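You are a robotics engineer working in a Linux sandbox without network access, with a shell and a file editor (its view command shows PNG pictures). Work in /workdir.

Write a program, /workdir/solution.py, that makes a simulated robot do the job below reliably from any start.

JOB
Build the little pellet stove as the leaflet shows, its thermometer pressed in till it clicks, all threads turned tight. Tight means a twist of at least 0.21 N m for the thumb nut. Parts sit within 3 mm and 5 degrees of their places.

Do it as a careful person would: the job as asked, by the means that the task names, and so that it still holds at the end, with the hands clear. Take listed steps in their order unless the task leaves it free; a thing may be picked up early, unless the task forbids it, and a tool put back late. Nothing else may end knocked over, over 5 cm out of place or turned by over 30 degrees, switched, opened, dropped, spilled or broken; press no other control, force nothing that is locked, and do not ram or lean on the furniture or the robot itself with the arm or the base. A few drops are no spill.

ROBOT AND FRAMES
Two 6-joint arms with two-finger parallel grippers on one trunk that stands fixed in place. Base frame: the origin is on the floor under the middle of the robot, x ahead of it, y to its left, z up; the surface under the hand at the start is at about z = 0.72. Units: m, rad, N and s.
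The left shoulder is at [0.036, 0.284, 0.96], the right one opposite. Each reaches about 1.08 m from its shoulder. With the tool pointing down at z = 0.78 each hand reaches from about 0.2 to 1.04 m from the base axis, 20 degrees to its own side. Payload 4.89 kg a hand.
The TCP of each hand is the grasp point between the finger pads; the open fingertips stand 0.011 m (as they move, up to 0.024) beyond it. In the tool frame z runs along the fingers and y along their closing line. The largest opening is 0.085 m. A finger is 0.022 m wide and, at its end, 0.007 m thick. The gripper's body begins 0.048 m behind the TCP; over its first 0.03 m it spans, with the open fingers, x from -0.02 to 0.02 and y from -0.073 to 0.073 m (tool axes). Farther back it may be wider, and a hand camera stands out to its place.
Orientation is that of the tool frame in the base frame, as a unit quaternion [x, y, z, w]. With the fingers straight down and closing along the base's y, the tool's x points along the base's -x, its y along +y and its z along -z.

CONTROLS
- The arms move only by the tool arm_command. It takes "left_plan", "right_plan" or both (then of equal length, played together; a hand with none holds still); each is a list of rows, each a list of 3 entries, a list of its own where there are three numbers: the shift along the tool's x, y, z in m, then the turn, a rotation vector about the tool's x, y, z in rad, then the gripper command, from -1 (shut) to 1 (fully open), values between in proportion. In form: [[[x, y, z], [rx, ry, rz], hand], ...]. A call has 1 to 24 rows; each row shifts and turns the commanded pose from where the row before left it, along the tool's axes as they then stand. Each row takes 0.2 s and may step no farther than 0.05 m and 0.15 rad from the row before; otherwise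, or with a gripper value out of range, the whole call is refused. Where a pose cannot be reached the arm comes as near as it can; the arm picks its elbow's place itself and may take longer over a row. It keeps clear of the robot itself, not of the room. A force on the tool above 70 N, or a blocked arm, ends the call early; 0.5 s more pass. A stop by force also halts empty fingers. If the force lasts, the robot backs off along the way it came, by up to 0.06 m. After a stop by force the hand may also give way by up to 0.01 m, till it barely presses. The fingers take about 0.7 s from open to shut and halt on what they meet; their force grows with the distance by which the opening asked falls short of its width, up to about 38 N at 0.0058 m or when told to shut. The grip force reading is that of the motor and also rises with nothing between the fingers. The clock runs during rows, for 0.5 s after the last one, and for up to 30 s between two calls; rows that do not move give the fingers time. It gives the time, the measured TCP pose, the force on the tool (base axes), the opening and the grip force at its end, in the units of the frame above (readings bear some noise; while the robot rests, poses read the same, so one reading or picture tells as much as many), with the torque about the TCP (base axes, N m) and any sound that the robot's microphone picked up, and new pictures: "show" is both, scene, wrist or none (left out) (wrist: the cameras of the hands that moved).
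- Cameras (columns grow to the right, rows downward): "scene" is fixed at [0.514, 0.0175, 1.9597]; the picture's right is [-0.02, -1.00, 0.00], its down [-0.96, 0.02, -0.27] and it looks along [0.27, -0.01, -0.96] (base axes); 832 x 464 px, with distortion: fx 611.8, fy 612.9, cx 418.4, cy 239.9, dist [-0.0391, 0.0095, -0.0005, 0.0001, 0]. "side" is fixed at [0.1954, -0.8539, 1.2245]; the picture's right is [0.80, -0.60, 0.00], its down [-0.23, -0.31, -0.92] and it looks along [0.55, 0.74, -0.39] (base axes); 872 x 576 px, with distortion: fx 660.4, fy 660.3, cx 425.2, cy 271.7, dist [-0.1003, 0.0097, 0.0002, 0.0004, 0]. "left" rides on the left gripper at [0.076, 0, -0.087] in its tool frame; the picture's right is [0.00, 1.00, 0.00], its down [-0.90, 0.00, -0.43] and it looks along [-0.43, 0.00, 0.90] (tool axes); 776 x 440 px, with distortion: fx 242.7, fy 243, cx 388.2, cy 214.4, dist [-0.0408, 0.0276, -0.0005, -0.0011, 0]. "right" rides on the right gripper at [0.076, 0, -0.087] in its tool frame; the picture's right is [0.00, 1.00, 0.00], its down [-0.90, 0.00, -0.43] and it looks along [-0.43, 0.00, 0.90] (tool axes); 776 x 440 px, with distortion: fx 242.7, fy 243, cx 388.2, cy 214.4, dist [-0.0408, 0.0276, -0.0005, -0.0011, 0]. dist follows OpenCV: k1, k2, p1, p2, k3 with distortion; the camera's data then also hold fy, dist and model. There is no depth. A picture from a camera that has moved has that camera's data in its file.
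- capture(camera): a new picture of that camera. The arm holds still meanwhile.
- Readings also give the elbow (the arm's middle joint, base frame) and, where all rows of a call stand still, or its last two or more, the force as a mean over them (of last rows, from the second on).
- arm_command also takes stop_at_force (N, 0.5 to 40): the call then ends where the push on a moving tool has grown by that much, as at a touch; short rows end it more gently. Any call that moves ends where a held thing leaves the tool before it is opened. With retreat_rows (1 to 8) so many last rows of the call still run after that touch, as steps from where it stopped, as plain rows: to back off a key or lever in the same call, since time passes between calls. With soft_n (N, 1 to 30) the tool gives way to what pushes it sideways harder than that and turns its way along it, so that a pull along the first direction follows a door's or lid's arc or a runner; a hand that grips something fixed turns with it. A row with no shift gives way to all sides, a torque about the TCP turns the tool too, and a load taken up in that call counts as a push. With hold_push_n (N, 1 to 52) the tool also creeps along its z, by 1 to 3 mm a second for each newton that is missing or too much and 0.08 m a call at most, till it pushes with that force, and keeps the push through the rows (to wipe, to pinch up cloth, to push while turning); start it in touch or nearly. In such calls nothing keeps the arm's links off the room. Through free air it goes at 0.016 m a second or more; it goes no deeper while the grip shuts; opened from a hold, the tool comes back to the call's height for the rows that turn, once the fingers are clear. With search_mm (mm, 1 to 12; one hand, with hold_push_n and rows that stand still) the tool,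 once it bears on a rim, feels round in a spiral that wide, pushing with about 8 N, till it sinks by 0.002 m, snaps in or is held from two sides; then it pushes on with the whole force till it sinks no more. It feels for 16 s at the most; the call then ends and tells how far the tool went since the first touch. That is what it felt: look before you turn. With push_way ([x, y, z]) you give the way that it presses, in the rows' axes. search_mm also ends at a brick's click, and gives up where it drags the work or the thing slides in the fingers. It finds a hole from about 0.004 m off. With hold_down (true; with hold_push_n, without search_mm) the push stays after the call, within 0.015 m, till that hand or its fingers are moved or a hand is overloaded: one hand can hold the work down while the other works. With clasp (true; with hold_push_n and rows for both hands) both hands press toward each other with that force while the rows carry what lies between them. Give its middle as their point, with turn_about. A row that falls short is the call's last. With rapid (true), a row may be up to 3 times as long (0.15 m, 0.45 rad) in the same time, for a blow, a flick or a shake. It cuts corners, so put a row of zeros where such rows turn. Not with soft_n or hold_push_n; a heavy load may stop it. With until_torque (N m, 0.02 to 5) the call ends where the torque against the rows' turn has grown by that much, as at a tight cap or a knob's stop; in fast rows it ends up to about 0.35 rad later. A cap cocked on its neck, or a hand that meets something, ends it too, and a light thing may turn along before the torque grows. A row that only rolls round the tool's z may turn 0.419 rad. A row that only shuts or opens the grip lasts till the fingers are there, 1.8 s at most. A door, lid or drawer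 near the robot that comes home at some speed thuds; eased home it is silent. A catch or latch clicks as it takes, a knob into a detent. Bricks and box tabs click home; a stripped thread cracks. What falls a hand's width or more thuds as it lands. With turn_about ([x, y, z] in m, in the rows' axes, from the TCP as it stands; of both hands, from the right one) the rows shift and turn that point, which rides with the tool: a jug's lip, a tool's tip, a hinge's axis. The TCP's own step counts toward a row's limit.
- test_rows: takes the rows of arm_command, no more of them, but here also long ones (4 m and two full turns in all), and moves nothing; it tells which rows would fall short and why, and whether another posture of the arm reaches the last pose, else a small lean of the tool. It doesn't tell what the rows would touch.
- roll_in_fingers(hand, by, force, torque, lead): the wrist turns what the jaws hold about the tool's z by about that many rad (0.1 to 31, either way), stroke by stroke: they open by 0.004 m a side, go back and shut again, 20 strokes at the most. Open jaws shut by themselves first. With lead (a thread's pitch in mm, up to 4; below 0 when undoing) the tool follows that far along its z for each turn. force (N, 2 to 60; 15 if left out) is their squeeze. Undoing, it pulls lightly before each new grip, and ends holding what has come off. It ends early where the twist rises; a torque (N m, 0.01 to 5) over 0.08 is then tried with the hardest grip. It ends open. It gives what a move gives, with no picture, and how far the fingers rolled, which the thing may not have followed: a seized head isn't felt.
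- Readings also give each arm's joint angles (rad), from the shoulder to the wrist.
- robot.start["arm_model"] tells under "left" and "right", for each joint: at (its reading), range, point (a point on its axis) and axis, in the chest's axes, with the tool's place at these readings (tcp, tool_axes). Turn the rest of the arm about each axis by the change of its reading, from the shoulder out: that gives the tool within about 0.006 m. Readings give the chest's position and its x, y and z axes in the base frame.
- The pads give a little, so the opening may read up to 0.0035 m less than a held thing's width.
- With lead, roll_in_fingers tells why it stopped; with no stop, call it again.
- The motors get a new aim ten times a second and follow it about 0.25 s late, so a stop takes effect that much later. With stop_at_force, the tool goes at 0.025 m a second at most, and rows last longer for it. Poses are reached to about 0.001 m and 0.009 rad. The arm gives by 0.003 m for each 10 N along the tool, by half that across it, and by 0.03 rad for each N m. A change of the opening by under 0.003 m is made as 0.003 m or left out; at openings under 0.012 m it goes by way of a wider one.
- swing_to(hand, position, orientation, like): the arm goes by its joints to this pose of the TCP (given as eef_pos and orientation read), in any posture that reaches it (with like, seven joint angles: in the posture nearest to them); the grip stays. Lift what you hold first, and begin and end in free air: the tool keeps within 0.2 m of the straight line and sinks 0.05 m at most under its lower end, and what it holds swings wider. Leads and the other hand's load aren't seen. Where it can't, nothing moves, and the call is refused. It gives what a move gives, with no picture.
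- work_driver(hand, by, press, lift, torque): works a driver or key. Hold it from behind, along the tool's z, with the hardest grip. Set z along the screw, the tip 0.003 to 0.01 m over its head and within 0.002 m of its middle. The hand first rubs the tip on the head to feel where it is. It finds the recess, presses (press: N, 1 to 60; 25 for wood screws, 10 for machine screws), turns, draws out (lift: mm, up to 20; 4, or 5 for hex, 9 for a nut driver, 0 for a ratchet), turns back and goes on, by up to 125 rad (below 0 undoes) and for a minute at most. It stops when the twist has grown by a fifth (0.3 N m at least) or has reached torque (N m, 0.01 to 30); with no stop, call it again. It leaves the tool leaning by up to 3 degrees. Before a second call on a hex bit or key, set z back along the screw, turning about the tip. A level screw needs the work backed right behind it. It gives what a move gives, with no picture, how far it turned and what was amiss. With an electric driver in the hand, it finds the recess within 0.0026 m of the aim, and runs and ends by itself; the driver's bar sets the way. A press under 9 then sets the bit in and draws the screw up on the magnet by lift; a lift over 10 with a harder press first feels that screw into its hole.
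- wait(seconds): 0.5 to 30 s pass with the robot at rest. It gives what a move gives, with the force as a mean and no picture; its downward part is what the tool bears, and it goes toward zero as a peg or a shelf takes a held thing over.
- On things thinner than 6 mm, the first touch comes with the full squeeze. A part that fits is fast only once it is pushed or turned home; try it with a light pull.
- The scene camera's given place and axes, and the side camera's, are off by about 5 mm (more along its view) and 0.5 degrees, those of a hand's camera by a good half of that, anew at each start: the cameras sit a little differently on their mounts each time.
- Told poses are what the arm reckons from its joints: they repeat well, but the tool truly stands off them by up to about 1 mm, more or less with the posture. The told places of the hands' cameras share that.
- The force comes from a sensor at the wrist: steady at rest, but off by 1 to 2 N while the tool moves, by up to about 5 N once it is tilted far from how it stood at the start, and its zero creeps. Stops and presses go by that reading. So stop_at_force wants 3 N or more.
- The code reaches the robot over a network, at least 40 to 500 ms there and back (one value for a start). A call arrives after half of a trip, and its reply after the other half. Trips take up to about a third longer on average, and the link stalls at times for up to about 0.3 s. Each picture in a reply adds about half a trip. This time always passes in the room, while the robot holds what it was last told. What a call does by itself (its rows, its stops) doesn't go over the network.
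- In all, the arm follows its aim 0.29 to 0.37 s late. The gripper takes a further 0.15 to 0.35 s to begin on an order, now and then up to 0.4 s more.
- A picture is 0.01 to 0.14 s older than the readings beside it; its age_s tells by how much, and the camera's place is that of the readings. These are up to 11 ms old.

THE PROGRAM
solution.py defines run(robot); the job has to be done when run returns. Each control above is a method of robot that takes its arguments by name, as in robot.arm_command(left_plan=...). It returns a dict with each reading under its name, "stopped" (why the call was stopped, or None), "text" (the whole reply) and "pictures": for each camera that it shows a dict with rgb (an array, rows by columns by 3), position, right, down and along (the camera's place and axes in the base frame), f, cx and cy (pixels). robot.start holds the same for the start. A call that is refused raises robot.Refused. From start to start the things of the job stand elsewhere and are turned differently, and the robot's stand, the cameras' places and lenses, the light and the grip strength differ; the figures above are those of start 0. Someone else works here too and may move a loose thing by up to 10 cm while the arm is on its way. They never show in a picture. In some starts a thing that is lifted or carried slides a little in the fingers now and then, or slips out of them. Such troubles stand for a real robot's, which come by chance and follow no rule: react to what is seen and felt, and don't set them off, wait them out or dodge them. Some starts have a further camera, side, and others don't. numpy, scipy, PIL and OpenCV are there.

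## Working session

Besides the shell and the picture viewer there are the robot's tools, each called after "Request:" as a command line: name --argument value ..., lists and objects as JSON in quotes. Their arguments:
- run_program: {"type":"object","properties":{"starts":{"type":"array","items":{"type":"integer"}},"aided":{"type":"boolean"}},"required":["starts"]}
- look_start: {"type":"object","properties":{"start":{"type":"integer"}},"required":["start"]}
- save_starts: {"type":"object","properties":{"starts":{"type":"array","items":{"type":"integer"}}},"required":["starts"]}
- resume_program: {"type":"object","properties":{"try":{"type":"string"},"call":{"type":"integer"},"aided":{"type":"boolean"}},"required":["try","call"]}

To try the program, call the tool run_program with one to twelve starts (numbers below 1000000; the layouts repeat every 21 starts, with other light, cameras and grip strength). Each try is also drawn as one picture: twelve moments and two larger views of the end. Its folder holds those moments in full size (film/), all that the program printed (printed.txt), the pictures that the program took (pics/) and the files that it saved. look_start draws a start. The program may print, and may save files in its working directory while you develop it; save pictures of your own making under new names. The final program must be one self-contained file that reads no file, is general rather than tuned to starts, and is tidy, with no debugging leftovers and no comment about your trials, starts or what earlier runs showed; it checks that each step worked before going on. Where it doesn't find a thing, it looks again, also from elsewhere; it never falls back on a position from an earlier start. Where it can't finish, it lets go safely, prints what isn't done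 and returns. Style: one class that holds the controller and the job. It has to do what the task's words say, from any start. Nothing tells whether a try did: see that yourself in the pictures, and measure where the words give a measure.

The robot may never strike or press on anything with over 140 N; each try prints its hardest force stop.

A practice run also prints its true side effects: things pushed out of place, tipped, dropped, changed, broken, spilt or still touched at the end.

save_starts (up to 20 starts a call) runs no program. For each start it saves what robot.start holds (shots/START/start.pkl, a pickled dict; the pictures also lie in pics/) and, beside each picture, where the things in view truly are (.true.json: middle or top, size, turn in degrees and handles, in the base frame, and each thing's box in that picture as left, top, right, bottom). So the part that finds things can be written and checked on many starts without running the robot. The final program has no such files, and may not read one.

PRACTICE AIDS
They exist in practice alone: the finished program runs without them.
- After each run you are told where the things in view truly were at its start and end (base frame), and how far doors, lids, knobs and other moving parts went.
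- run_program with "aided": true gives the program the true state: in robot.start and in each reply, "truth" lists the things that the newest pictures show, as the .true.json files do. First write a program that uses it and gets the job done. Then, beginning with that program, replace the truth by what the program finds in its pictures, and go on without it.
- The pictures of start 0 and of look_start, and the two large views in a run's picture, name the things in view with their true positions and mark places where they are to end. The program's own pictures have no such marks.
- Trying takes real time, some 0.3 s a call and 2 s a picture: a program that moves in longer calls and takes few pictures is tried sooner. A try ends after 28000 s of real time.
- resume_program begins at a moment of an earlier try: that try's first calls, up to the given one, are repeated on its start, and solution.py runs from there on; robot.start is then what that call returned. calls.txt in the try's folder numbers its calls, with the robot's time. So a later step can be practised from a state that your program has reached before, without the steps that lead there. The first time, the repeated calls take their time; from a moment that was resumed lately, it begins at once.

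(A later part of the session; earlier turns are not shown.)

Request:
run_program --starts '[0]' --aided true

```text
start 0: the program crashed; ended at 26 s after 9 calls; force stops 0; side effects: none; picture: runs/009_start0/film.png
truly, at the start (base frame, m): fire brick middle [0.817, -0.173, 0.731], turned -90.0 degrees; fire brick middle [0.819, -0.257, 0.731], turned -96.0 degrees; fire brick middle [0.817, -0.333, 0.731], turned -90.0 degrees; fire brick middle [0.775, -0.4, 0.731], turned -91.0 degrees; flame guard middle [0.965, -0.328, 0.752], turned -98.0 degrees; stove front middle [1.017, -0.336, 0.775], turned -98.0 degrees; fire grate middle [0.871, -0.491, 0.738], turned 14.0 degrees; stove hood middle [1.024, 0.36, 0.786], turned -91.0 degrees; chimney pipe middle [0.774, 0.281, 0.77], turned -75.0 degrees; rain cowl middle [0.687, 0.485, 0.742], turned -160.0 degrees; pellet hopper middle [0.639, 0.254, 0.748], turned -155.0 degrees; hopper lid middle [0.595, 0.08, 0.734], turned -39.0 degrees; thumb nut middle [0.691, -0.022, 0.727], turned 91.0 degrees; thumb nut middle [0.817, 0.477, 0.727], turned -96.0 degrees; stove thermometer middle [0.603, 0.377, 0.738], turned 145.0 degrees; thermometer block middle [0.757, 0.2, 0.736], turned -90.0 degrees
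truly, at the end (base frame, m): fire brick middle [0.817, -0.173, 0.731], turned -90.0 degrees; fire brick middle [0.819, -0.257, 0.731], turned -96.0 degrees; fire brick middle [0.817, -0.333, 0.731], turned -90.0 degrees; fire brick middle [0.775, -0.4, 0.731], turned -91.0 degrees; flame guard middle [0.965, -0.328, 0.752], turned -98.0 degrees; stove front middle [1.017, -0.336, 0.775], turned -98.0 degrees; fire grate middle [0.871, -0.491, 0.738], turned 14.0 degrees; stove hood middle [1.024, 0.36, 0.786], turned -91.0 degrees; chimney pipe middle [0.774, 0.281, 0.77], turned -75.0 degrees; rain cowl middle [0.687, 0.485, 0.742], turned -160.0 degrees; pellet hopper middle [0.639, 0.254, 0.748], turned -155.0 degrees; hopper lid middle [0.595, 0.08, 0.734], turned -39.0 degrees; thumb nut middle [0.691, -0.022, 0.727], turned 91.0 degrees; thumb nut middle [0.817, 0.477, 0.727], turned -96.0 degrees; stove thermometer middle [0.603, 0.377, 0.738], turned 145.0 degrees; stove base middle [0.883, 0.03, 0.769], turned -90.0 degrees
Traceback (most recent call last):
  File "solution.py", line 1253, in run
    b.survey(); SAVE(b, 'survey'); home = b.home = b.base.pose
    ~~~~~~~~^^
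  File "solution.py", line 964, in survey
    self.find_base()
    ~~~~~~~~~~~~~~^^
  File "solution.py", line 990, in find_base
    raise RuntimeError('the base does not show where it should be')
RuntimeError: the base does not show where it should be
```

```bash
cd /workdir && ls && cat runs/009_start0/log.txt; cat runs/009_start0/printed.txt | tail -30; ls runs/009_start0 runs/009_start0/pics; cat runs/009_start0/calls.txt; wc -l src/*.py
```

```text
base0.py
build.py
dev.py
geo.py
mont.py
pics
runs
shots
solution.py
src
start0
tmp
truth.py
zoom.py
[3]   find base 0.45 of [0.44 0.45 0.33 0.18] (901.4 16.4 720.0 | 0.00 0.00 -0.11) 
[3] table (0.4 14.0 -0.0 | 0.00 0.00 0.05) 0.75
[7]   find base 0.28 of [0.04 0.28 0.08 0.06] (883.8 30.3 720.6 | 0.00 0.00 -0.27) 
[7]   find base 0.28 of [0.28 0.04 0.09 0.06] (883.8 30.3 720.6 | 0.00 0.00 -0.27) 
[9]   find base 0.29 of [0.07 0.29 0.08 0.08] (883.9 30.4 720.8 | 0.00 0.00 -0.30) 
[9]   find base 0.29 of [0.29 0.11 0.05 0.07] (883.9 30.4 720.8 | 0.00 0.00 -0.30) 
Traceback (most recent call last):
  File "solution.py", line 1253, in run
    b.survey(); SAVE(b, 'survey'); home = b.home = b.base.pose
    ~~~~~~~~^^
  File "solution.py", line 964, in survey
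    self.find_base()
    ~~~~~~~~~~~~~~^^
  File "solution.py", line 990, in find_base
    raise RuntimeError('the base does not show where it should be')
RuntimeError: the base does not show where it should be
runs/009_start0:
calls.txt
film
film.png
log.txt
pics
printed.txt
solution.py

runs/009_start0/pics:
000_left.json
000_left.png
000_right.json
000_right.png
000_scene.json
000_scene.png
000_side.json
000_side.png
004_scene.json
004_scene.png
010_right.json
010_right.png
013_right.json
013_right.png
1 2.6 s arm_command
2 5.2 s arm_command
3 5.5 s capture
4 10.8 s arm_command
5 12.6 s arm_command
6 17.1 s arm_command
7 18.4 s arm_command
8 24.2 s arm_command
9 25.5 s arm_command
  207 src/a_geometry.py
   70 src/b_models.py
  155 src/c_arm.py
   18 src/c_steps.py
  253 src/c_vision.py
  157 src/d_control.py
  142 src/e_find.py
  213 src/f_job.py
   34 src/z_dev.py
 1249 total
```

```bash
cd /workdir && cat src/a_geometry.py src/b_models.py
```

```text
"""Builds the little pellet stove: finds the parts by fitting solid models to pictures, then seats them by feel."""
from functools import cache, partial
from itertools import islice, product
from types import SimpleNamespace as Record

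import cv2
import numpy as np
from scipy.spatial.transform import Rotation

X, Y, Z = np.eye(3)
MM = 0.001
TABLE = 0.72


# ---------------------------------------------------------------- frames

def frame(place=(0, 0, 0), turn=(0, 0, 0)):
    """The 4 x 4 pose with this origin and rotation vector."""
    pose = np.eye(4)
    pose[:3, :3] = cv2.Rodrigues(np.array(turn, float))[0]
    pose[:3, 3] = place
    return pose


def flat(x, y, yaw=0.0, z=TABLE):
    return frame((x, y, z), Z * yaw)


def inverse(pose):
    return np.linalg.inv(pose)


def carry(pose, points):
    return np.asarray(points, float) @ pose[:3, :3].T + pose[:3, 3]


def ground_of(pose):
    """The level pose on the table under this one."""
    return flat(*pose[:2, 3], yaw_of(pose))


def shifted(pose, by):
    return frame(by) @ pose


def turn_of(pose):
    return Rotation.from_matrix(pose[:3, :3]).as_rotvec()


def yaw_of(pose):
    return np.arctan2(pose[1, 0] - pose[0, 1], pose[0, 0] + pose[1, 1])


def lean_of(pose):
    return np.arccos(min(1.0, abs(pose[2, 2])))


def size(vector):
    return np.linalg.norm(vector, axis=-1)


def unit(vector):
    return vector / np.maximum(size(vector), 1e-12)[..., None]


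def apart(a, b):
    """The distance between two poses, seen from above."""
    return size(a[:2, 3] - b[:2, 3])


def angle_between(a, b):
    return np.arccos(np.clip((np.sum(a[:3, :3] * b[:3, :3]) - 1) / 2, -1, 1))


def among(thing, things):
    return any(thing is other for other in things)


def between(a, b, share):
    """The pose this share of the way from a to b."""
    pose = a @ frame(turn=turn_of(inverse(a) @ b) * share)
    pose[:3, 3] = a[:3, 3] + (b[:3, 3] - a[:3, 3]) * share
    return pose


# ---------------------------------------------------------------- solids (their measures are given in mm)

def prism(outline, axis, low, high, paint):
    """A convex outline (in the other two axes, in their order) drawn out along an axis."""
    outline, low, high = np.array(outline) * MM, low * MM, high * MM
    ends = [np.insert(outline, axis, level, axis=1) for level in (low, high)]
    along = np.eye(3)[axis]
    normals = unit(np.cross(np.roll(ends[0], -1, 0) - ends[0], along))
    normals *= np.sign(np.sum(normals * (ends[0] - ends[0].mean(0)), 1))[:, None]
    planes = np.vstack([np.c_[normals, np.sum(normals * ends[0], 1)], [*-along, -low], [*along, high]])
    edges = [np.stack(pair, 1) for pair in (ends, *((end, np.roll(end, 1, 0)) for end in ends))]
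    return Record(planes=planes, edges=np.vstack(edges), paint=paint)


def box(xs, ys, zs, paint):
    return prism([(xs[0], ys[0]), (xs[1], ys[0]), (xs[1], ys[1]), (xs[0], ys[1])], 2, *zs, paint)


def fence(xs, ys, zs, wall, paint):
    """Four walls around an inner rectangle."""
    wide = ys[0] - wall, ys[1] + wall
    return [box((xs[0] - wall, xs[0]), wide, zs, paint), box((xs[1], xs[1] + wall), wide, zs, paint),
            box(xs, (wide[0], ys[0]), zs, paint), box(xs, (ys[1], wide[1]), zs, paint)]


def tube(radius, zs, paint, bore=0.0, at=(0, 0)):
    return Record(radius=radius * MM, bore=bore * MM, zs=np.array(zs) * MM, at=np.array(at) * MM, paint=paint)


def model(solids, spacing):
    """A rigid thing made of prisms and upright tubes, with points along all its edges."""
    spacing *= MM
    prisms = [s for s in solids if hasattr(s, 'planes')]
    tubes = [s for s in solids if hasattr(s, 'bore')]
    points, tangents = [], []
    for a, b in (edge for s in prisms for edge in s.edges):
        count = max(1, round(size(b - a) / spacing))
        points.append(a + np.outer((np.arange(count) + 0.5) / count, b - a))
        tangents.append(np.tile(unit(b - a), (count, 1)))
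    for s in tubes:
        for radius in filter(None, (s.radius, s.bore)):
            angles = np.linspace(0, 2 * np.pi, max(16, round(2 * np.pi * radius / spacing)), endpoint=False)
            ring = np.c_[np.cos(angles), np.sin(angles), 0 * angles]
            points += [radius * ring + (*s.at, z) for z in s.zs]
            tangents += [np.cross(Z, ring)] * 2
    most = max((len(s.planes) for s in prisms), default=1)
    planes = np.array([np.resize(s.planes, (most, 4)) for s in prisms]).reshape(-1, most, 4)
    points = np.vstack(points)
    return Record(planes=planes, tubes=tubes, paints=np.array([s.paint for s in prisms + tubes]), points=points,
                  tangents=np.vstack(tangents), spacing=spacing, low=points.min(0), high=points.max(0))


def trace(shape, eye, rays):
    """For each ray the depth, normal and paint of the first surface that it meets."""
    depths, normals = [], []
    if len(shape.planes):
        slope = np.einsum('spk,nk->snp', shape.planes[..., :3], rays)
        slope[abs(slope) < 1e-9] = 1e-9
        cuts = (shape.planes[..., 3] - shape.planes[..., :3] @ eye)[:, None] / slope
        entries = np.where(slope < 0, cuts, -np.inf)
        entry = entries.max(2)
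        hit = (entry < np.where(slope > 0, cuts, np.inf).min(2)) & (entry > 0)
        depths += list(np.where(hit, entry, np.inf))
        normals += [planes[face, :3] for planes, face in zip(shape.planes, entries.argmax(2))]
    climb = np.where(abs(rays[:, 2]) < 1e-9, 1e-9, rays[:, 2])
    square = np.sum(rays[:, :2] ** 2, 1) + 1e-12
    for s in shape.tubes:
        off = eye[:2] - s.at
        middle = -(rays[:, :2] @ off) / square
        outer, inner = (middle ** 2 - (off @ off - r * r) / square for r in (s.radius, s.bore))
        half, hollow = np.sqrt(outer.clip(0)), np.sqrt(inner.clip(0))
        first, last = np.sort([(z - eye[2]) / climb for z in s.zs], 0)
        entry = np.maximum(first, middle - half)
        inside = abs(entry - middle) < hollow
        entry = np.where(inside, middle + hollow, entry)
        depths.append(np.where((entry < np.minimum(last, middle + half)) & (entry > 0), entry, np.inf))
        side = unit(np.c_[off + rays[:, :2] * entry[:, None], 0 * entry]) * np.where(inside, -1, 1)[:, None]
        normals.append(np.where((entry == first)[:, None], -np.sign(climb)[:, None] * Z, side))
    nearest, each = np.argmin(depths, 0), np.arange(len(rays))
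    return np.array(depths)[nearest, each], np.array(normals)[nearest, each], shape.paints[nearest]


def distance(shape, points):
    """How far each point is from the model (a little short near corners, below zero inside)."""
    gaps = [np.full(len(points), np.inf)]
    if len(shape.planes):
        gaps.append((shape.planes[..., :3] @ points.T - shape.planes[..., 3:]).max(1).min(0))
    for s in shape.tubes:
        radial = size(points[:, :2] - s.at)
        gaps.append(np.max([radial - s.radius, s.bore - radial if s.bore else radial - s.radius,
                            s.zs[0] - points[:, 2], points[:, 2] - s.zs[1]], 0))
    return np.min(gaps, 0)


def footprint(shape, poses, margin):
    """The convex outline on the table that holds the model in all these poses, with a margin round it."""
    points = np.vstack([carry(pose, shape.points)[:, :2] for pose in poses])
    ring = margin * np.array([(np.cos(a), np.sin(a)) for a in np.arange(8) * np.pi / 4])
    return cv2.convexHull((cv2.convexHull(points.astype(np.float32)) + ring).reshape(-1, 2).astype(np.float32))


def overlap(a, b):
    """The area that two footprints share."""
    return cv2.intersectConvexConvex(a / MM, b / MM)[0] * MM * MM


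def outline_points(shape, eye):
    """The model's edge points and their tangents, with the tubes' outlines as seen from the eye."""
    points, tangents = [shape.points], [shape.tangents]
    for s in shape.tubes:
        way = eye[:2] - s.at
        count = int((s.zs[1] - s.zs[0]) / shape.spacing * 1.5)
        if size(way) > s.radius and count:
            spread = np.arccos(s.radius / size(way))
            levels = np.interp(np.arange(count) + 0.5, (0, count), s.zs)
            for angle in np.arctan2(way[1], way[0]) + np.array([-spread, spread]):
                foot = s.at + s.radius * np.array([np.cos(angle), np.sin(angle)])
                points.append(np.c_[np.tile(foot, (count, 1)), levels])
                tangents.append(np.tile(Z, (count, 1)))
    return np.vstack(points), np.vstack(tangents)


# ---------------------------------------------------------------- the parts

IRON, BLACK, STEEL, RED, WOOD, CLAY, BRASS, GREEN, WHITE, SHEET, DARK_WOOD = range(11)
TONES = np.array([-0.7, -1.8, np.nan, np.nan, np.nan, 0.7, np.nan, np.nan, 0.8, np.nan, np.nan])
# For each paint its redness, blueness and brightness against the table's (as logarithms), then their spreads.
COLOURS = np.array([(0.0, 0.01, -0.6, 0.08, 0.06, 0.25), (0.2, 0.0, -1.2, 0.4, 0.15, 0.5),
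                    (-0.04, 0.02, -0.05, 0.08, 0.06, 0.3), (0.63, -0.08, -0.25, 0.2, 0.1, 0.3),
                    (0.19, -0.27, -0.1, 0.08, 0.09, 0.22), (0.12, -0.27, 0.35, 0.07, 0.07, 0.2),
                    (0.14, -0.65, -0.27, 0.08, 0.2, 0.3), (-0.28, -0.1, -0.35, 0.11, 0.07, 0.3),
                    (0.0, -0.04, 0.46, 0.07, 0.07, 0.17), (0.07, -0.09, -0.2, 0.09, 0.1, 0.25),
                    (0.25, -0.32, -0.55, 0.12, 0.14, 0.35)])
FAINT = 0.025


def mirrored(make):
    """The solids that make gives for the left side (1) and for the right side (-1)."""
    return make(1) + make(-1)


BASE = [box((-147, 142.5), (-115, 115), (19, 30), IRON), box((58.1, 62.2), (-91, 91), (30, 30.2), BLACK),
        box((62.2, 66), (-95, 95), (30, 44), IRON), *fence((-128.2, 54.1), (-102, 102), (30, 44), 4, IRON),
        *fence((71.3, 130.5), (-66.6, 66.6), (30, 38), 3, IRON),
        *mirrored(lambda s: [box((58.1, 62.2), (s * 91, s * 95), (30, 44), IRON),
                             box((-17.6, 17.6), (s * 115, s * 152), (19, 28.5), IRON),
                             tube(8, (28.5, 79), IRON, at=(0, s * 140)), tube(4, (79, 98), STEEL, at=(0, s * 140)),
                             box((-146.4, -143.5), (s * 82, s * 113), (30, 55.6), IRON),
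                             box((-139, -135.8), (s * 82, s * 113), (30, 55.6), IRON),
                             box((-143.5, -139), (s * 109.5, s * 113), (30, 55.6), IRON)])]
HOOD = [prism([(-110.5, 0), (110.5, 0), (110.5, 55), (70, 100), (-70, 100), (-110.5, 55)], 0, -134, 141, RED),
        box((-23, 47), (-8.7, 8.7), (116, 131.5), WOOD), tube(22, (100, 100.2), BLACK, at=(101, 0)),
        tube(28, (100, 114.5), STEEL, 24, (-91, 0)), tube(8, (100, 107), STEEL, 3, (-29, -46)),
        *mirrored(lambda s: [box((-14, 14), (s * 110.5, s * 152.5), (50, 55), RED),
                             tube(4.7, (55, 55.2), STEEL, at=(0, s * 140))])]
RACK = [box((-45, 45), (-70, 70), (0, 6), DARK_WOOD),
        *mirrored(lambda s: [box((s * a, s * b), (-70, 70), (6, 24), DARK_WOOD) for a, b in ((20, 29), (33, 42))])]


def guard(x=0, z=0):
    return [box((x - 1.5, x + 1.5), (-90, 90), (z, z + 52), SHEET)]


def front(x=0, z=0):
    outline = np.add([(-108, 0), (108, 0), (108, 55), (68, 100), (-68, 100), (-108, 55)], (0, z))
    return [prism(outline, 0, x - 1.5, x + 1.5, SHEET), box((x - 17, x - 1.5), (-24.5, 24.5), (z + 74, z + 94), WOOD)]


SHAPES = {name: model(solids, spacing) for name, solids, spacing in (
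    ('base', BASE, 5), ('hood', HOOD, 4), ('rack', RACK, 4), ('full rack', RACK + guard(-34, 6) + front(26, 6), 4),
    ('stand', [box((-20, 20), (-20, 20), (0, 6), WOOD), tube(9, (6, 32), WOOD, 3.3)], 3),
    ('brick', [box((-90, 90), (-25, 25), (0, 22), CLAY)], 4),
    ('guard', guard(), 3), ('front', front(), 3),
    ('grate', [box((-25, 25), (-62, 62), (0, 3), IRON), *fence((-25, 25), (-62, 62), (0, 36), 3, IRON)], 4),
    ('nut', [tube(14, (0, 15), BRASS, 4.2)], 2),
    ('thermometer', [tube(2.5, (0, 25), STEEL), tube(17, (25, 36.5), STEEL), tube(16, (36.5, 36.7), WHITE)], 2),
    ('hopper', [tube(21.2, (0, 12.5), STEEL, 18), tube(28, (12.5, 16.3), STEEL, 18), tube(28, (16.3, 57), GREEN, 25)], 3),
    ('lid', [tube(24, (0, 8), STEEL), tube(28, (8, 11), STEEL), tube(9.4, (11, 27), WOOD)], 3),
    ('chimney', [tube(23, (0, 100), STEEL, 20)], 3),
    ('cowl', [tube(19, (0, 12), IRON), tube(23.4, (12, 14.5), IRON), tube(27, (25, 35), IRON)], 3))}
ROUND = 'nut', 'thermometer', 'hopper', 'lid', 'chimney', 'cowl'
LIKE_SIDES = {'brick': 2, 'guard': 2, 'grate': 2, 'rack': 2, 'stand': 4, **dict.fromkeys(ROUND, 24)}
PLATE_PLACES = {'guard': frame((-0.0315, 0, 0.006), Y * -0.055), 'front': frame((0.0305, 0, 0.0055), Y * -0.065)}
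# The table's top, and what stands round it: the house wall and its door frame, the railing, the leaflet, the next table.
TABLE_HALF = 0.41, 0.6
TOP = model([box((-410, 410), (-600, 600), (-1, 0), SHEET)], 15)
ROOM = model([box((-410, 410), (-600, 600), (-60, 0), SHEET), box((-2000, 1000), (600, 900), (-720, 1500), WHITE),
              box((-620, -400), (570, 700), (-720, 1500), WHITE), box((420, 600), (-2000, 700), (-720, 330), WOOD),
              prism([(185, 0), (335, 285), (420, 285), (420, 0)], 1, -1500, -110, WHITE),
              box((-410, 410), (-1500, -630), (-60, 90), GREEN)], 500)
```

```bash
cd /workdir && cat src/c_arm.py src/c_steps.py src/c_vision.py
```

```text
# ---------------------------------------------------------------- the arms

SIDES = {'left': 1, 'right': -1}
UPPER_ARM, FOREARM, WRIST_ASIDE, WRIST_AHEAD, TOOL_LENGTH = 0.425, 0.392, 0.134, 0.1, 0.2421
WIDEST = 0.085
DOWN = frame(turn=Y * np.pi)
LENS = np.array([0.076, 0, -0.087])
HAND_BALLS = np.array([(0.084, 0, -0.1, 0.026), (0.05, 0, -0.118, 0.02), (0, 0, -0.11, 0.044), (0, 0, -0.15, 0.048),
                       (0, 0, -0.195, 0.054), (0, 0, -0.242, 0.062), (0, 0, -0.27, 0.056)])


def shoulder(hand):
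    return np.array([0.06, 0.42 * SIDES[hand], 0.96])


def bearing(hand, point):
    """The direction and the distance of a point from the arm's first axis."""
    way = point[:2] - shoulder(hand)[:2]
    return np.arctan2(way[1], way[0]), size(way)


def posture(hand, pose):
    """How the arm stands with its tool in this pose, and how awkward that is; None if it can't get there."""
    x, y, z = pose[:3, :3].T
    wrist = pose[:3, 3] - TOOL_LENGTH * z
    heading, radius = bearing(hand, wrist)
    if radius < 0.22:
        return None
    swing = heading + SIDES[hand] * np.arcsin(WRIST_ASIDE / radius)
    out, aside = np.array([np.cos(swing), np.sin(swing), 0]), np.array([-np.sin(swing), np.cos(swing), 0])
    ahead = unit(Z * (z @ out) - out * z[2])
    cuff = wrist - WRIST_AHEAD * ahead + SIDES[hand] * WRIST_ASIDE * aside
    far, high = (cuff - shoulder(hand)) @ out, cuff[2] - shoulder(hand)[2]
    bend = (far ** 2 + high ** 2 - UPPER_ARM ** 2 - FOREARM ** 2) / (2 * UPPER_ARM * FOREARM)
    roll = np.arctan2(-y @ ahead, -x @ ahead)
    if not -0.93 < bend < 0.98 or abs(roll) > 2.95 or abs(z @ aside) > 0.88:
        return None
    elbow = np.arccos(bend)
    lift = np.arctan2(far, high) - np.arctan2(FOREARM * np.sin(elbow), UPPER_ARM + FOREARM * bend)
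    return Record(knee=shoulder(hand) + UPPER_ARM * (out * np.sin(lift) + Z * np.cos(lift)), cuff=cuff, wrist=wrist,
                  ahead=ahead, inward=-SIDES[hand] * aside, roll=roll, elbow=elbow,
                  strain=0.05 * abs(roll) + max(0, abs(roll) - 2.6) + 1.5 * max(0, 0.55 - elbow))


def arm_balls(hand, pose):
    """Balls (x, y, z, radius) that cover the arm and the hand's camera; None if the pose is out of reach."""
    arm = posture(hand, pose)
    if arm is None:
        return None
    links = ((shoulder(hand) + 0.138 * arm.inward, arm.knee + 0.138 * arm.inward, 7, 0.075),
             (arm.knee, arm.cuff, 8, 0.06), (arm.cuff - 0.012 * arm.inward, arm.cuff + 0.134 * arm.inward, 4, 0.06),
             (arm.wrist - 0.125 * arm.ahead, arm.wrist - 0.05 * arm.ahead, 2, 0.06))
    return np.vstack([np.c_[np.linspace(a, b, count), np.full(count, radius)] for a, b, count, radius in links]
                     + [np.c_[carry(pose, HAND_BALLS[:, :3]), HAND_BALLS[:, 3]]])


def drawn_in(hand, pose):
    """The pose itself, or the nearest one toward the arm's first axis that the arm reaches."""
    way = unit((shoulder(hand) - pose[:3, 3]) * (1, 1, 0))
    for step in np.arange(0, 0.3, 0.005):
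        if posture(hand, shifted(pose, way * step)):
            return shifted(pose, way * step)
    return pose


def line(a, b):
    """Poses along the straight way from a to b."""
    count = int(max(size(a[:3, 3] - b[:3, 3]) / 0.015, angle_between(a, b) / 0.1)) + 2
    return [between(a, b, share) for share in np.linspace(0, 1, count)]


def arc(hand, a, b, laps):
    """Poses from a to b round the arm's first axis; the tool turns about the upright, so its load stays level."""
    yaw = yaw_of(b @ inverse(a)) + 2 * np.pi * laps
    tilt = turn_of(inverse(frame(turn=Z * yaw) @ a) @ b)
    ends = np.array([(*bearing(hand, pose[:3, 3]), pose[2, 3]) for pose in (a, b)])
    poses = []
    for share in np.linspace(0, 1, int(max(apart(a, b) / 0.025, np.hypot(yaw, size(tilt)) / 0.1)) + 2):
        heading, radius, height = ends[0] + (ends[1] - ends[0]) * share
        pose = frame(turn=Z * yaw * share) @ a @ frame(turn=tilt * share)
        pose[:3, 3] = *(shoulder(hand)[:2] + radius * np.array([np.cos(heading), np.sin(heading)])), height
        poses.append(drawn_in(hand, pose))
    return poses


def rows_along(poses, step, grip):
    """Rows that lead along the poses in steps of this length at most, easing in and out."""
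    spans = [max(size(a[:3, 3] - b[:3, 3]) / step, angle_between(a, b) / min(0.14, 0.02 + 3 * step), 1e-9)
             for a, b in zip(poses, poses[1:])]
    count = int(sum(spans)) + 3
    weights = np.cumsum([0] + [min(k + 1, count - k, 3) for k in range(count)])
    places = np.interp(weights / weights[-1] * sum(spans), np.cumsum([0] + spans), np.arange(len(poses)))
    stops = [between(poses[k], poses[k + 1], place - k)
             for place, k in zip(places, np.minimum(places.astype(int), len(spans) - 1))]
    moves = [inverse(a) @ b for a, b in zip(stops, stops[1:])]
    return [[move[:3, 3].tolist(), turn_of(move).tolist(), grip] for move in moves]


def fingertip(opening):
    """How far the fingertips stand beyond the TCP."""
    return np.sqrt(0.0575 ** 2 - (opening / 2 - 0.0057) ** 2) - 0.033


@cache
def gripper(opening):
    """The gripper's model in the tool's frame."""
    pad, tip = opening / 2 / MM, fingertip(opening) / MM
    finger = np.array([(0, 0), (7, 0), (17, -28), (33, -50), (0, -50)]) + (pad, tip)
    links = [(pad + 14, tip - 42), (pad + 34, tip - 48), (70, -78), (45, -92), (4, -78), (pad, tip - 46)]
    return model([tube(44, (-250, -80), BLACK), box((-20, 20), (-40, 40), (-80, -48), BLACK),
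                  *mirrored(lambda s: [prism(np.multiply(outline, (s, 1)), 0, -half, half, BLACK)
                                       for outline, half in ((finger, 11.5), (links, 20))])], 8)


def hold(point, heading, width, beyond, floor=-99, cost=0.0):
    """A way to take a part (mm): the pads meet it at the point and reach so far beyond, but not below the floor."""
    return Record(point=np.array(point) * MM, heading=heading, width=width * MM, beyond=beyond * MM, floor=floor * MM,
                  cost=cost)


def all_round(level, *measures):
    return [hold((0, 0, level), heading, *measures) for heading in np.radians(np.arange(0, 180, 15))]


ACROSS = np.pi / 2
HOLDS = {
    'base': [hold((-130.2, 0, 38), ACROSS, 4, 5)],
    'brick': [hold((0, 0, 19), 0, 50, 3, 15)],
    'guard': [hold((0, y, 44), ACROSS, 3, 8, cost=abs(y) / 400) for y in (0, -25, 25, -50, 50, -70, 70)],
    'grate': mirrored(lambda s: [hold((s * 26.5, 0, 28), ACROSS, 3, 8), hold((0, s * 63.5, 28), 0, 3, 8, cost=0.15)]),
    'hood': [hold((12, 0, 124), 0, 17.4, 9), hold((12, 0, 124), ACROSS, 70, 9, cost=0.3)],
    'nut': all_round(10, 28, 6, 3),
    'thermometer': all_round(31, 34, 5, 21),
    'front': [hold((-14.5, 0, 84), 0, 49, 9)],
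    'hopper': all_round(45, 56, 10),
    'lid': all_round(20, 19, 6),
    'chimney': all_round(85, 46, 12),
    'cowl': all_round(30, 54, 7)}


@cache
def grasps(name):
    """The tool's poses in a part's frame that take it, upright and leaning about the fingers' closing line."""
    found = []
    for way, flip, lean in product(HOLDS[name], (0, np.pi), np.radians(np.arange(-60, 61, 7.5))):
        pads = frame(way.point, Z * (way.heading + flip)) @ frame(turn=Y * lean) @ DOWN
        for back in np.arange(0, way.beyond + 0.004, 0.001):
            pose = pads @ frame(Z * (way.beyond - back - fingertip(way.width)))
            points = carry(pose, gripper(way.width + 0.005).points)
            if points[:, 2].min() > way.floor and distance(SHAPES[name], points).min() > 0.001:
                found.append(Record(pose=pose, width=way.width, lean=abs(lean), cost=way.cost + abs(lean)))
                break
    return found


# ---------------------------------------------------------------- the leaflet

def seat(name, place, depth, on='base', above=None, drop=0):
    """A step (mm): the part's place on the base, how deep it goes in, what it sits on, and how far it falls at last."""
    return Record(name=name, place=frame(np.array(place) * MM), depth=depth * MM, on=on, drop=drop * MM,
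                  above=(above or depth + 25) * MM)


STEPS = [*(seat('brick', (-37.05, y, 30), 14) for y in (76.4, -76.4)),
         *(seat('brick', (-37.05, y, 30), 22, drop=7.5) for y in (25.5, -25.5)),
         seat('guard', (60.15, 0, 30), 14), seat('grate', (100.9, 0, 30), 8), seat('hood', (0, 0, 30), 26, above=85),
         *(seat('nut', (0, y, 85), 13) for y in (140, -140)),
         seat('thermometer', (-29, -46, 112), 25, 'hood'), seat('front', (-141.2, 0, 30), 26),
         seat('hopper', (101, 0, 117.5), 12.5, 'hood'), seat('lid', (101, 0, 166.5), 8, 'hopper'),
         seat('chimney', (-91, 0, 130), 14.5, 'hood'), seat('cowl', (-91, 0, 218), 12, 'chimney')]
BACK, LIFT, RELEASE = 0.07, 0.025, 0.009


# ---------------------------------------------------------------- pictures

def camera_pose(view):
    """Where the camera stood: its told place with the correction found for its mount."""
    return view.told @ view.mount.fix


def project(view, points):
    """The pixels of points that are given in the camera's frame."""
    x, y = (points[:, :2] / np.maximum(points[:, 2:], 1e-3)).T
    k1, k2, p1, p2, k3 = view.dist
    r2 = np.minimum(x * x + y * y, view.widest)
    gain = 1 + r2 * (k1 + r2 * (k2 + r2 * k3))
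    return np.c_[x * gain + 2 * p1 * x * y + p2 * (r2 + 2 * x * x),
                 y * gain + 2 * p2 * x * y + p1 * (r2 + 2 * y * y)] * view.focal + view.centre


def make_view(picture, mount, hands):
    """A picture with its camera's data, and the hands (model, pose) that may hide things in it."""
    u, _, vt = np.linalg.svd(np.array([picture['right'], picture['down'], picture['along']], float).T)
    told = frame(picture['position'])
    told[:3, :3] = u @ vt
    image = cv2.GaussianBlur(np.asarray(picture['rgb'], np.float32), (0, 0), 0.7)
    focal = np.array([picture['f'], picture.get('fy', picture['f'])])
    centre = np.array([picture['cx'], picture['cy']])
    return Record(image=image + 12, told=told, mount=mount, hands=hands, focal=focal, centre=centre, grey=None,
                  dist=np.array(picture.get('dist', np.zeros(5)), float), widest=1.2 * np.sum((centre / focal) ** 2))


def sample(image, pixels):
    """The picture's values at these pixels, an array of any shape by two."""
    listed = pixels.reshape(len(pixels), -1, 2).astype(np.float32)
    values = cv2.remap(image, listed, None, cv2.INTER_LINEAR, borderMode=cv2.BORDER_REPLICATE)
    return values.reshape(*pixels.shape[:-1], -1)


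def shades(view, points):
    """The logarithms of the picture's colours at these points (base frame), an array of any shape by three."""
    pixels = project(view, carry(inverse(camera_pose(view)), points.reshape(-1, 3)))
    return np.log(sample(view.image, pixels.reshape(*points.shape[:-1], 2)))


def likeness(view, shade, paint, upward):
    """How much these shades look like a paint (0 to 1) on a face whose normal points so far upward."""
    red, green, blue = np.moveaxis(shade - view.grey, -1, 0)
    colour = np.stack([red - green, blue - green, (red + green + blue) / 3 + 0.35 * (upward < 0.5)], -1)
    return np.exp(-0.5 * np.mean(((colour - COLOURS[paint, :3]) / COLOURS[paint, 3:]) ** 2, -1))


def in_sight(view, points, others=(), border=4):
    """Which points (base frame) lie in the picture, hidden neither by a hand nor by the other things."""
    camera = camera_pose(view)
    local = carry(inverse(camera), points)
    pixels = project(view, local)
    rows, columns = view.image.shape[:2]
    seen = (local[:, 2] > 0.03) & np.all((pixels > border) & (pixels < (columns - border, rows - border)), 1)
    for shape, pose in (*view.hands, *others):
        if seen.any():
            eye = carry(inverse(pose), camera[:3, 3])
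            rays = carry(inverse(pose), points[seen]) - eye
            seen[seen] = trace(shape, eye, unit(rays))[0] > size(rays) - 0.002
    return seen


def facing_edges(shape, pose, eye):
    """The model's edge points that show from the eye, with their tangents and the directions across them.

    Each also has the sign of the contrast expected across it (0: unknown), and tells whether the paint changes there.
    """
    eye = carry(inverse(pose), eye)
    points, tangents = outline_points(shape, eye)
    reach = size(points - eye)
    across = np.cross(unit(points - eye), tangents)
    slant = size(across)
    across = unit(across)
    (d0, n0, p0), (d1, n1, p1) = (trace(shape, eye, unit(points + across * side - eye)) for side in (-2e-4, 2e-4))
    nearer = np.minimum(d0, d1)
    bold = (p0 != p1) | np.isinf(d0 + d1)
    shows = bold | (abs(d0.clip(0, 9) - d1.clip(0, 9)) > 0.004) | (np.sum(n0 * n1, 1) < 0.9)
    keep = (nearer - reach < 0.003) & (reach - nearer < 0.0045) & (slant > 0.25) & shows
    tones = [np.where(np.isfinite(d), TONES[p] + 0.5 * (n @ pose[2, :3] - 1), 0.0)
             for d, n, p in ((d0, n0, p0), (d1, n1, p1))]
    contrast = np.nan_to_num(tones[1] - tones[0])
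    return [values[keep] for values in (points, tangents, across, np.sign(contrast) * (abs(contrast) > 0.3), bold)]


def facing_surface(shape, pose, eye, count=400):
    """Points spread over the side of the model that shows from the eye, with their paints and how they face up."""
    eye = carry(inverse(pose), eye)
    rays = unit(np.random.default_rng(0).uniform(shape.low, shape.high, (count, 3)) - eye)
    depths, normals, paints = trace(shape, eye, rays)
    hit = np.isfinite(depths)
    return eye + rays[hit] * depths[hit, None], paints[hit], normals[hit] @ pose[2, :3]


def visible_edges(view, shape, pose, others=(), only_bold=False):
    """Those facing edges that lie in the view and that nothing hides."""
    *facing, bold = facing_edges(shape, pose, camera_pose(view)[:3, 3])
    seen = in_sight(view, carry(pose, facing[0]), others)
    points, tangents, across, sign = (values[seen & (bold | (not only_bold))] for values in facing)
    return Record(view=view, points=points, tangents=tangents, across=across, sign=sign, part=seen.sum() / max(1, len(seen)))


def edge_pixels(edges, pose, camera=None):
    """Where the edge points fall in their view, and the unit normals of the edges there."""
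    local = inverse(camera_pose(edges.view) if camera is None else camera) @ pose
    pixels, ahead, aside = (project(edges.view, carry(local, edges.points + 1e-4 * way))
                            for way in (0, edges.tangents, edges.across))
    normals = unit(ahead - pixels)[:, ::-1] * (1, -1)
    return pixels, normals * np.sign(np.sum(normals * (aside - pixels), 1))[:, None]


def edge_profiles(edges, pixels, normals, reach):
    """How strongly the picture shows the expected edge at each half pixel along each normal."""
    steps = np.arange(-reach - 1, reach + 1.1, 0.5)
    lines = pixels[:, None] + steps[:, None] * normals[:, None]
    along = normals[:, None, ::-1] * (1, -1)
    values = sum(sample(edges.view.image, lines + k * along) for k in (-1.5, 0, 1.5)) / 3
    level = cv2.blur(values, (21, 1), borderType=cv2.BORDER_REFLECT)
    slope = (values[:, 2:] - values[:, :-2]) / level[:, 1:-1]
    grey = slope.mean(2)
    colour = (size(slope - grey[..., None]) - 0.012).clip(0)
    grey = np.where(edges.sign[:, None] == 0, abs(grey), (grey * edges.sign[:, None]).clip(0))
    return steps[1:-1], np.hypot(grey, colour)


def match_edges(edges, pose, reach):
    """For each edge point the pixel of the best edge near it, that edge's normal and how clear it is (0 to 1)."""
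    pixels, normals = edge_pixels(edges, pose)
    steps, strength = edge_profiles(edges, pixels, normals, reach)
    before, middle, after = strength[:, :-2], strength[:, 1:-1], strength[:, 2:]
    clear = np.where((middle >= before) & (middle > after), middle ** 2 / (middle ** 2 + FAINT ** 2), 0)
    best = np.argmax(clear * middle ** 0.25 * np.exp(-0.7 * (steps[1:-1] / reach) ** 2), 1)
    before, middle, after, clear = (v[np.arange(len(best)), best] for v in (before, middle, after, clear))
    offset = steps[1:-1][best] + (0.25 * (before - after) / np.minimum(before - 2 * middle + after, -1e-9)).clip(-1, 1)
    return pixels + normals * offset[:, None], normals, clear


def fit(views, shape, pose, slack, others=(), reaches=(4, 3, 2, 1.5), calibrate=False, pivot=None):
    """Moves the model till its edges lie on those of the pictures.

    slack is how far it may shift and turn along the axes of pivot (left out: level axes at its own origin). With
    calibrate the cameras' mounts are corrected too. Gives the pose and the share of the edge points that were found.
    """
    pivot = frame(pose[:3, 3], Z * yaw_of(pose)) if pivot is None else pivot
    mounts = list({id(v.mount): v.mount for v in views}.values()) if calibrate else []
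    spread = np.concatenate([slack] + [m.slack for m in mounts])
    free = np.flatnonzero(spread)
    start, state, share = inverse(pivot) @ pose, np.zeros(len(spread)), 0.0
    for k, mount in enumerate(mounts, 1):
        state[6 * k:6 * k + 6] = *mount.fix[:3, 3], *turn_of(mount.fix)

    def apply(values):
        for k, mount in enumerate(mounts, 1):
            mount.fix = frame(*values[6 * k:6 * k + 6].reshape(2, 3))
        return pivot @ frame(values[:3], values[3:6]) @ start

    def misses(values):
        moved = apply(values)
        return np.concatenate([np.sum((project(e.view, carry(inverse(camera_pose(e.view)) @ moved, e.points))
                                       - found) * normals, 1) for e, (found, normals, _) in zip(all_edges, matches)])

    for reach in reaches:
        all_edges = [e for e in (visible_edges(v, shape, pose, others, reach > 3.5) for v in views) if len(e.points) > 5]
        if not all_edges:
            return pose, 0.0
        matches = [match_edges(e, pose, reach) for e in all_edges]
        clear = np.concatenate([m[2] for m in matches])
        miss = misses(state)
        slopes = np.array([(misses(state + 1e-5 * np.eye(len(state))[k]) - miss) / 1e-5 for k in free]).T
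        step = np.zeros(len(free))
        for _ in range(6):
            left = miss + slopes @ step
            weights = clear / (1 + (left / (0.35 * reach)) ** 2) ** 2
            step = -np.linalg.solve((slopes.T * weights) @ slopes + np.diag(spread[free] ** -2.0),
                                    (slopes.T * weights) @ miss + state[free] / spread[free] ** 2)
        state[free] += step
        pose = apply(state)
        share = float(np.mean(clear * (abs(miss + slopes @ step) < 1.0)))
    return pose, share


def colour_match(views, shape, pose, others=()):
    """How well the model's paints agree with the pictures (0 to 1)."""
    likes = [[]]
    for view in views:
        points, paints, upward = facing_surface(shape, pose, camera_pose(view)[:3, 3])
        points = carry(pose, points)
        likes.append(likeness(view, shades(view, points), paints, upward)[in_sight(view, points, others)])
    likes = np.concatenate(likes)
    return likes.sum() / max(1, len(likes))


def propose(view, shape, rest, angles, area, half):
    """Poses of a model that lies on the table as rest says, turned by one of the angles: the likeliest first.

    The search covers half[0] by half[1] to either side of the pose area. The picture is laid flat at the heights of
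    the model's points, and each of them votes with the edge or the colour that it finds there.
    """
    radius = size(carry(rest, shape.points)[:, :2]).max()
    cell = max(0.0025, radius / 30)
    rim = int(radius / cell) + 2
    xs, ys = (np.arange(-int(h / cell) - rim, int(h / cell) + rim + 1) * cell for h in half)
    ground = carry(area, np.stack(np.meshgrid(xs, ys, 0.0, indexing='ij'), -1)[:, :, 0])
    inner = ground[rim:-rim, rim:-rim]
    eye = camera_pose(view)[:3, 3]

    @cache
    def layer(level):
        points = ground + Z * level
        coarse = in_sight(view, points[::4, ::4].reshape(-1, 3)).reshape(points[::4, ::4].shape[:2])
        shade = shades(view, points)
        slopes = [cv2.Sobel(shade, cv2.CV_32F, dx, 1 - dx) / 8 for dx in (0, 1)]
        return shade, slopes, coarse.repeat(4, 0).repeat(4, 1)[:len(xs), :len(ys)]

    @cache
    def edge_cue(level, sector):
        _, (along_x, along_y), seen = layer(level)
        cos, sin = np.cos(sector * np.pi / 12), np.sin(sector * np.pi / 12)
        strength = (size(along_y * cos - along_x * sin) - 1.5 * size(along_x * cos + along_y * sin)).clip(0)
        return np.where(seen, strength / (strength + 0.06), 0.15).astype(np.float32)

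    @cache
    def paint_cue(level, paint, upward):
        shade, _, seen = layer(level)
        return np.where(seen, likeness(view, shade, paint, upward), 0.3).astype(np.float32)

    def votes(points, cue, *keys):
        total = np.zeros(inner.shape[:2], np.float32)
        chosen = np.linspace(0, len(points) - 1, min(60, len(points))).astype(int)
        for k in chosen:
            row, column = np.rint(points[k, :2] / cell).astype(int) + rim
            level = round(points[k, 2] / 2 / cell) * 2 * cell
            total += cue(level, *(key[k] for key in keys))[row:row + len(total), column:column + total.shape[1]]
        return total / max(1, len(chosen))

    scores = []
    for angle in angles:
        lying = frame(turn=Z * angle) @ rest
        points, tangents, _, _, bold = facing_edges(shape, area @ lying, eye)
        tangents = tangents @ lying[:3, :3].T
        level = bold & (abs(tangents[:, 2]) < 0.4)
        sectors = np.rint(np.arctan2(tangents[level, 1], tangents[level, 0]) * 12 / np.pi).astype(int) % 12
        surface, paints, upward = facing_surface(shape, area @ lying, eye)
        scores.append(votes(carry(lying, points[level]), edge_cue, sectors)
                      * votes(carry(lying, surface), paint_cue, paints, upward > 0.5))
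    best, turns = np.max(scores, 0), np.argmax(scores, 0)
    while best.max() > 0.1:
        row, column = np.unravel_index(best.argmax(), best.shape)
        yield area @ frame((xs[row + rim], ys[column + rim], 0), Z * angles[turns[row, column]]) @ rest
        best[size(inner - inner[row, column]) < 0.02] = 0
```

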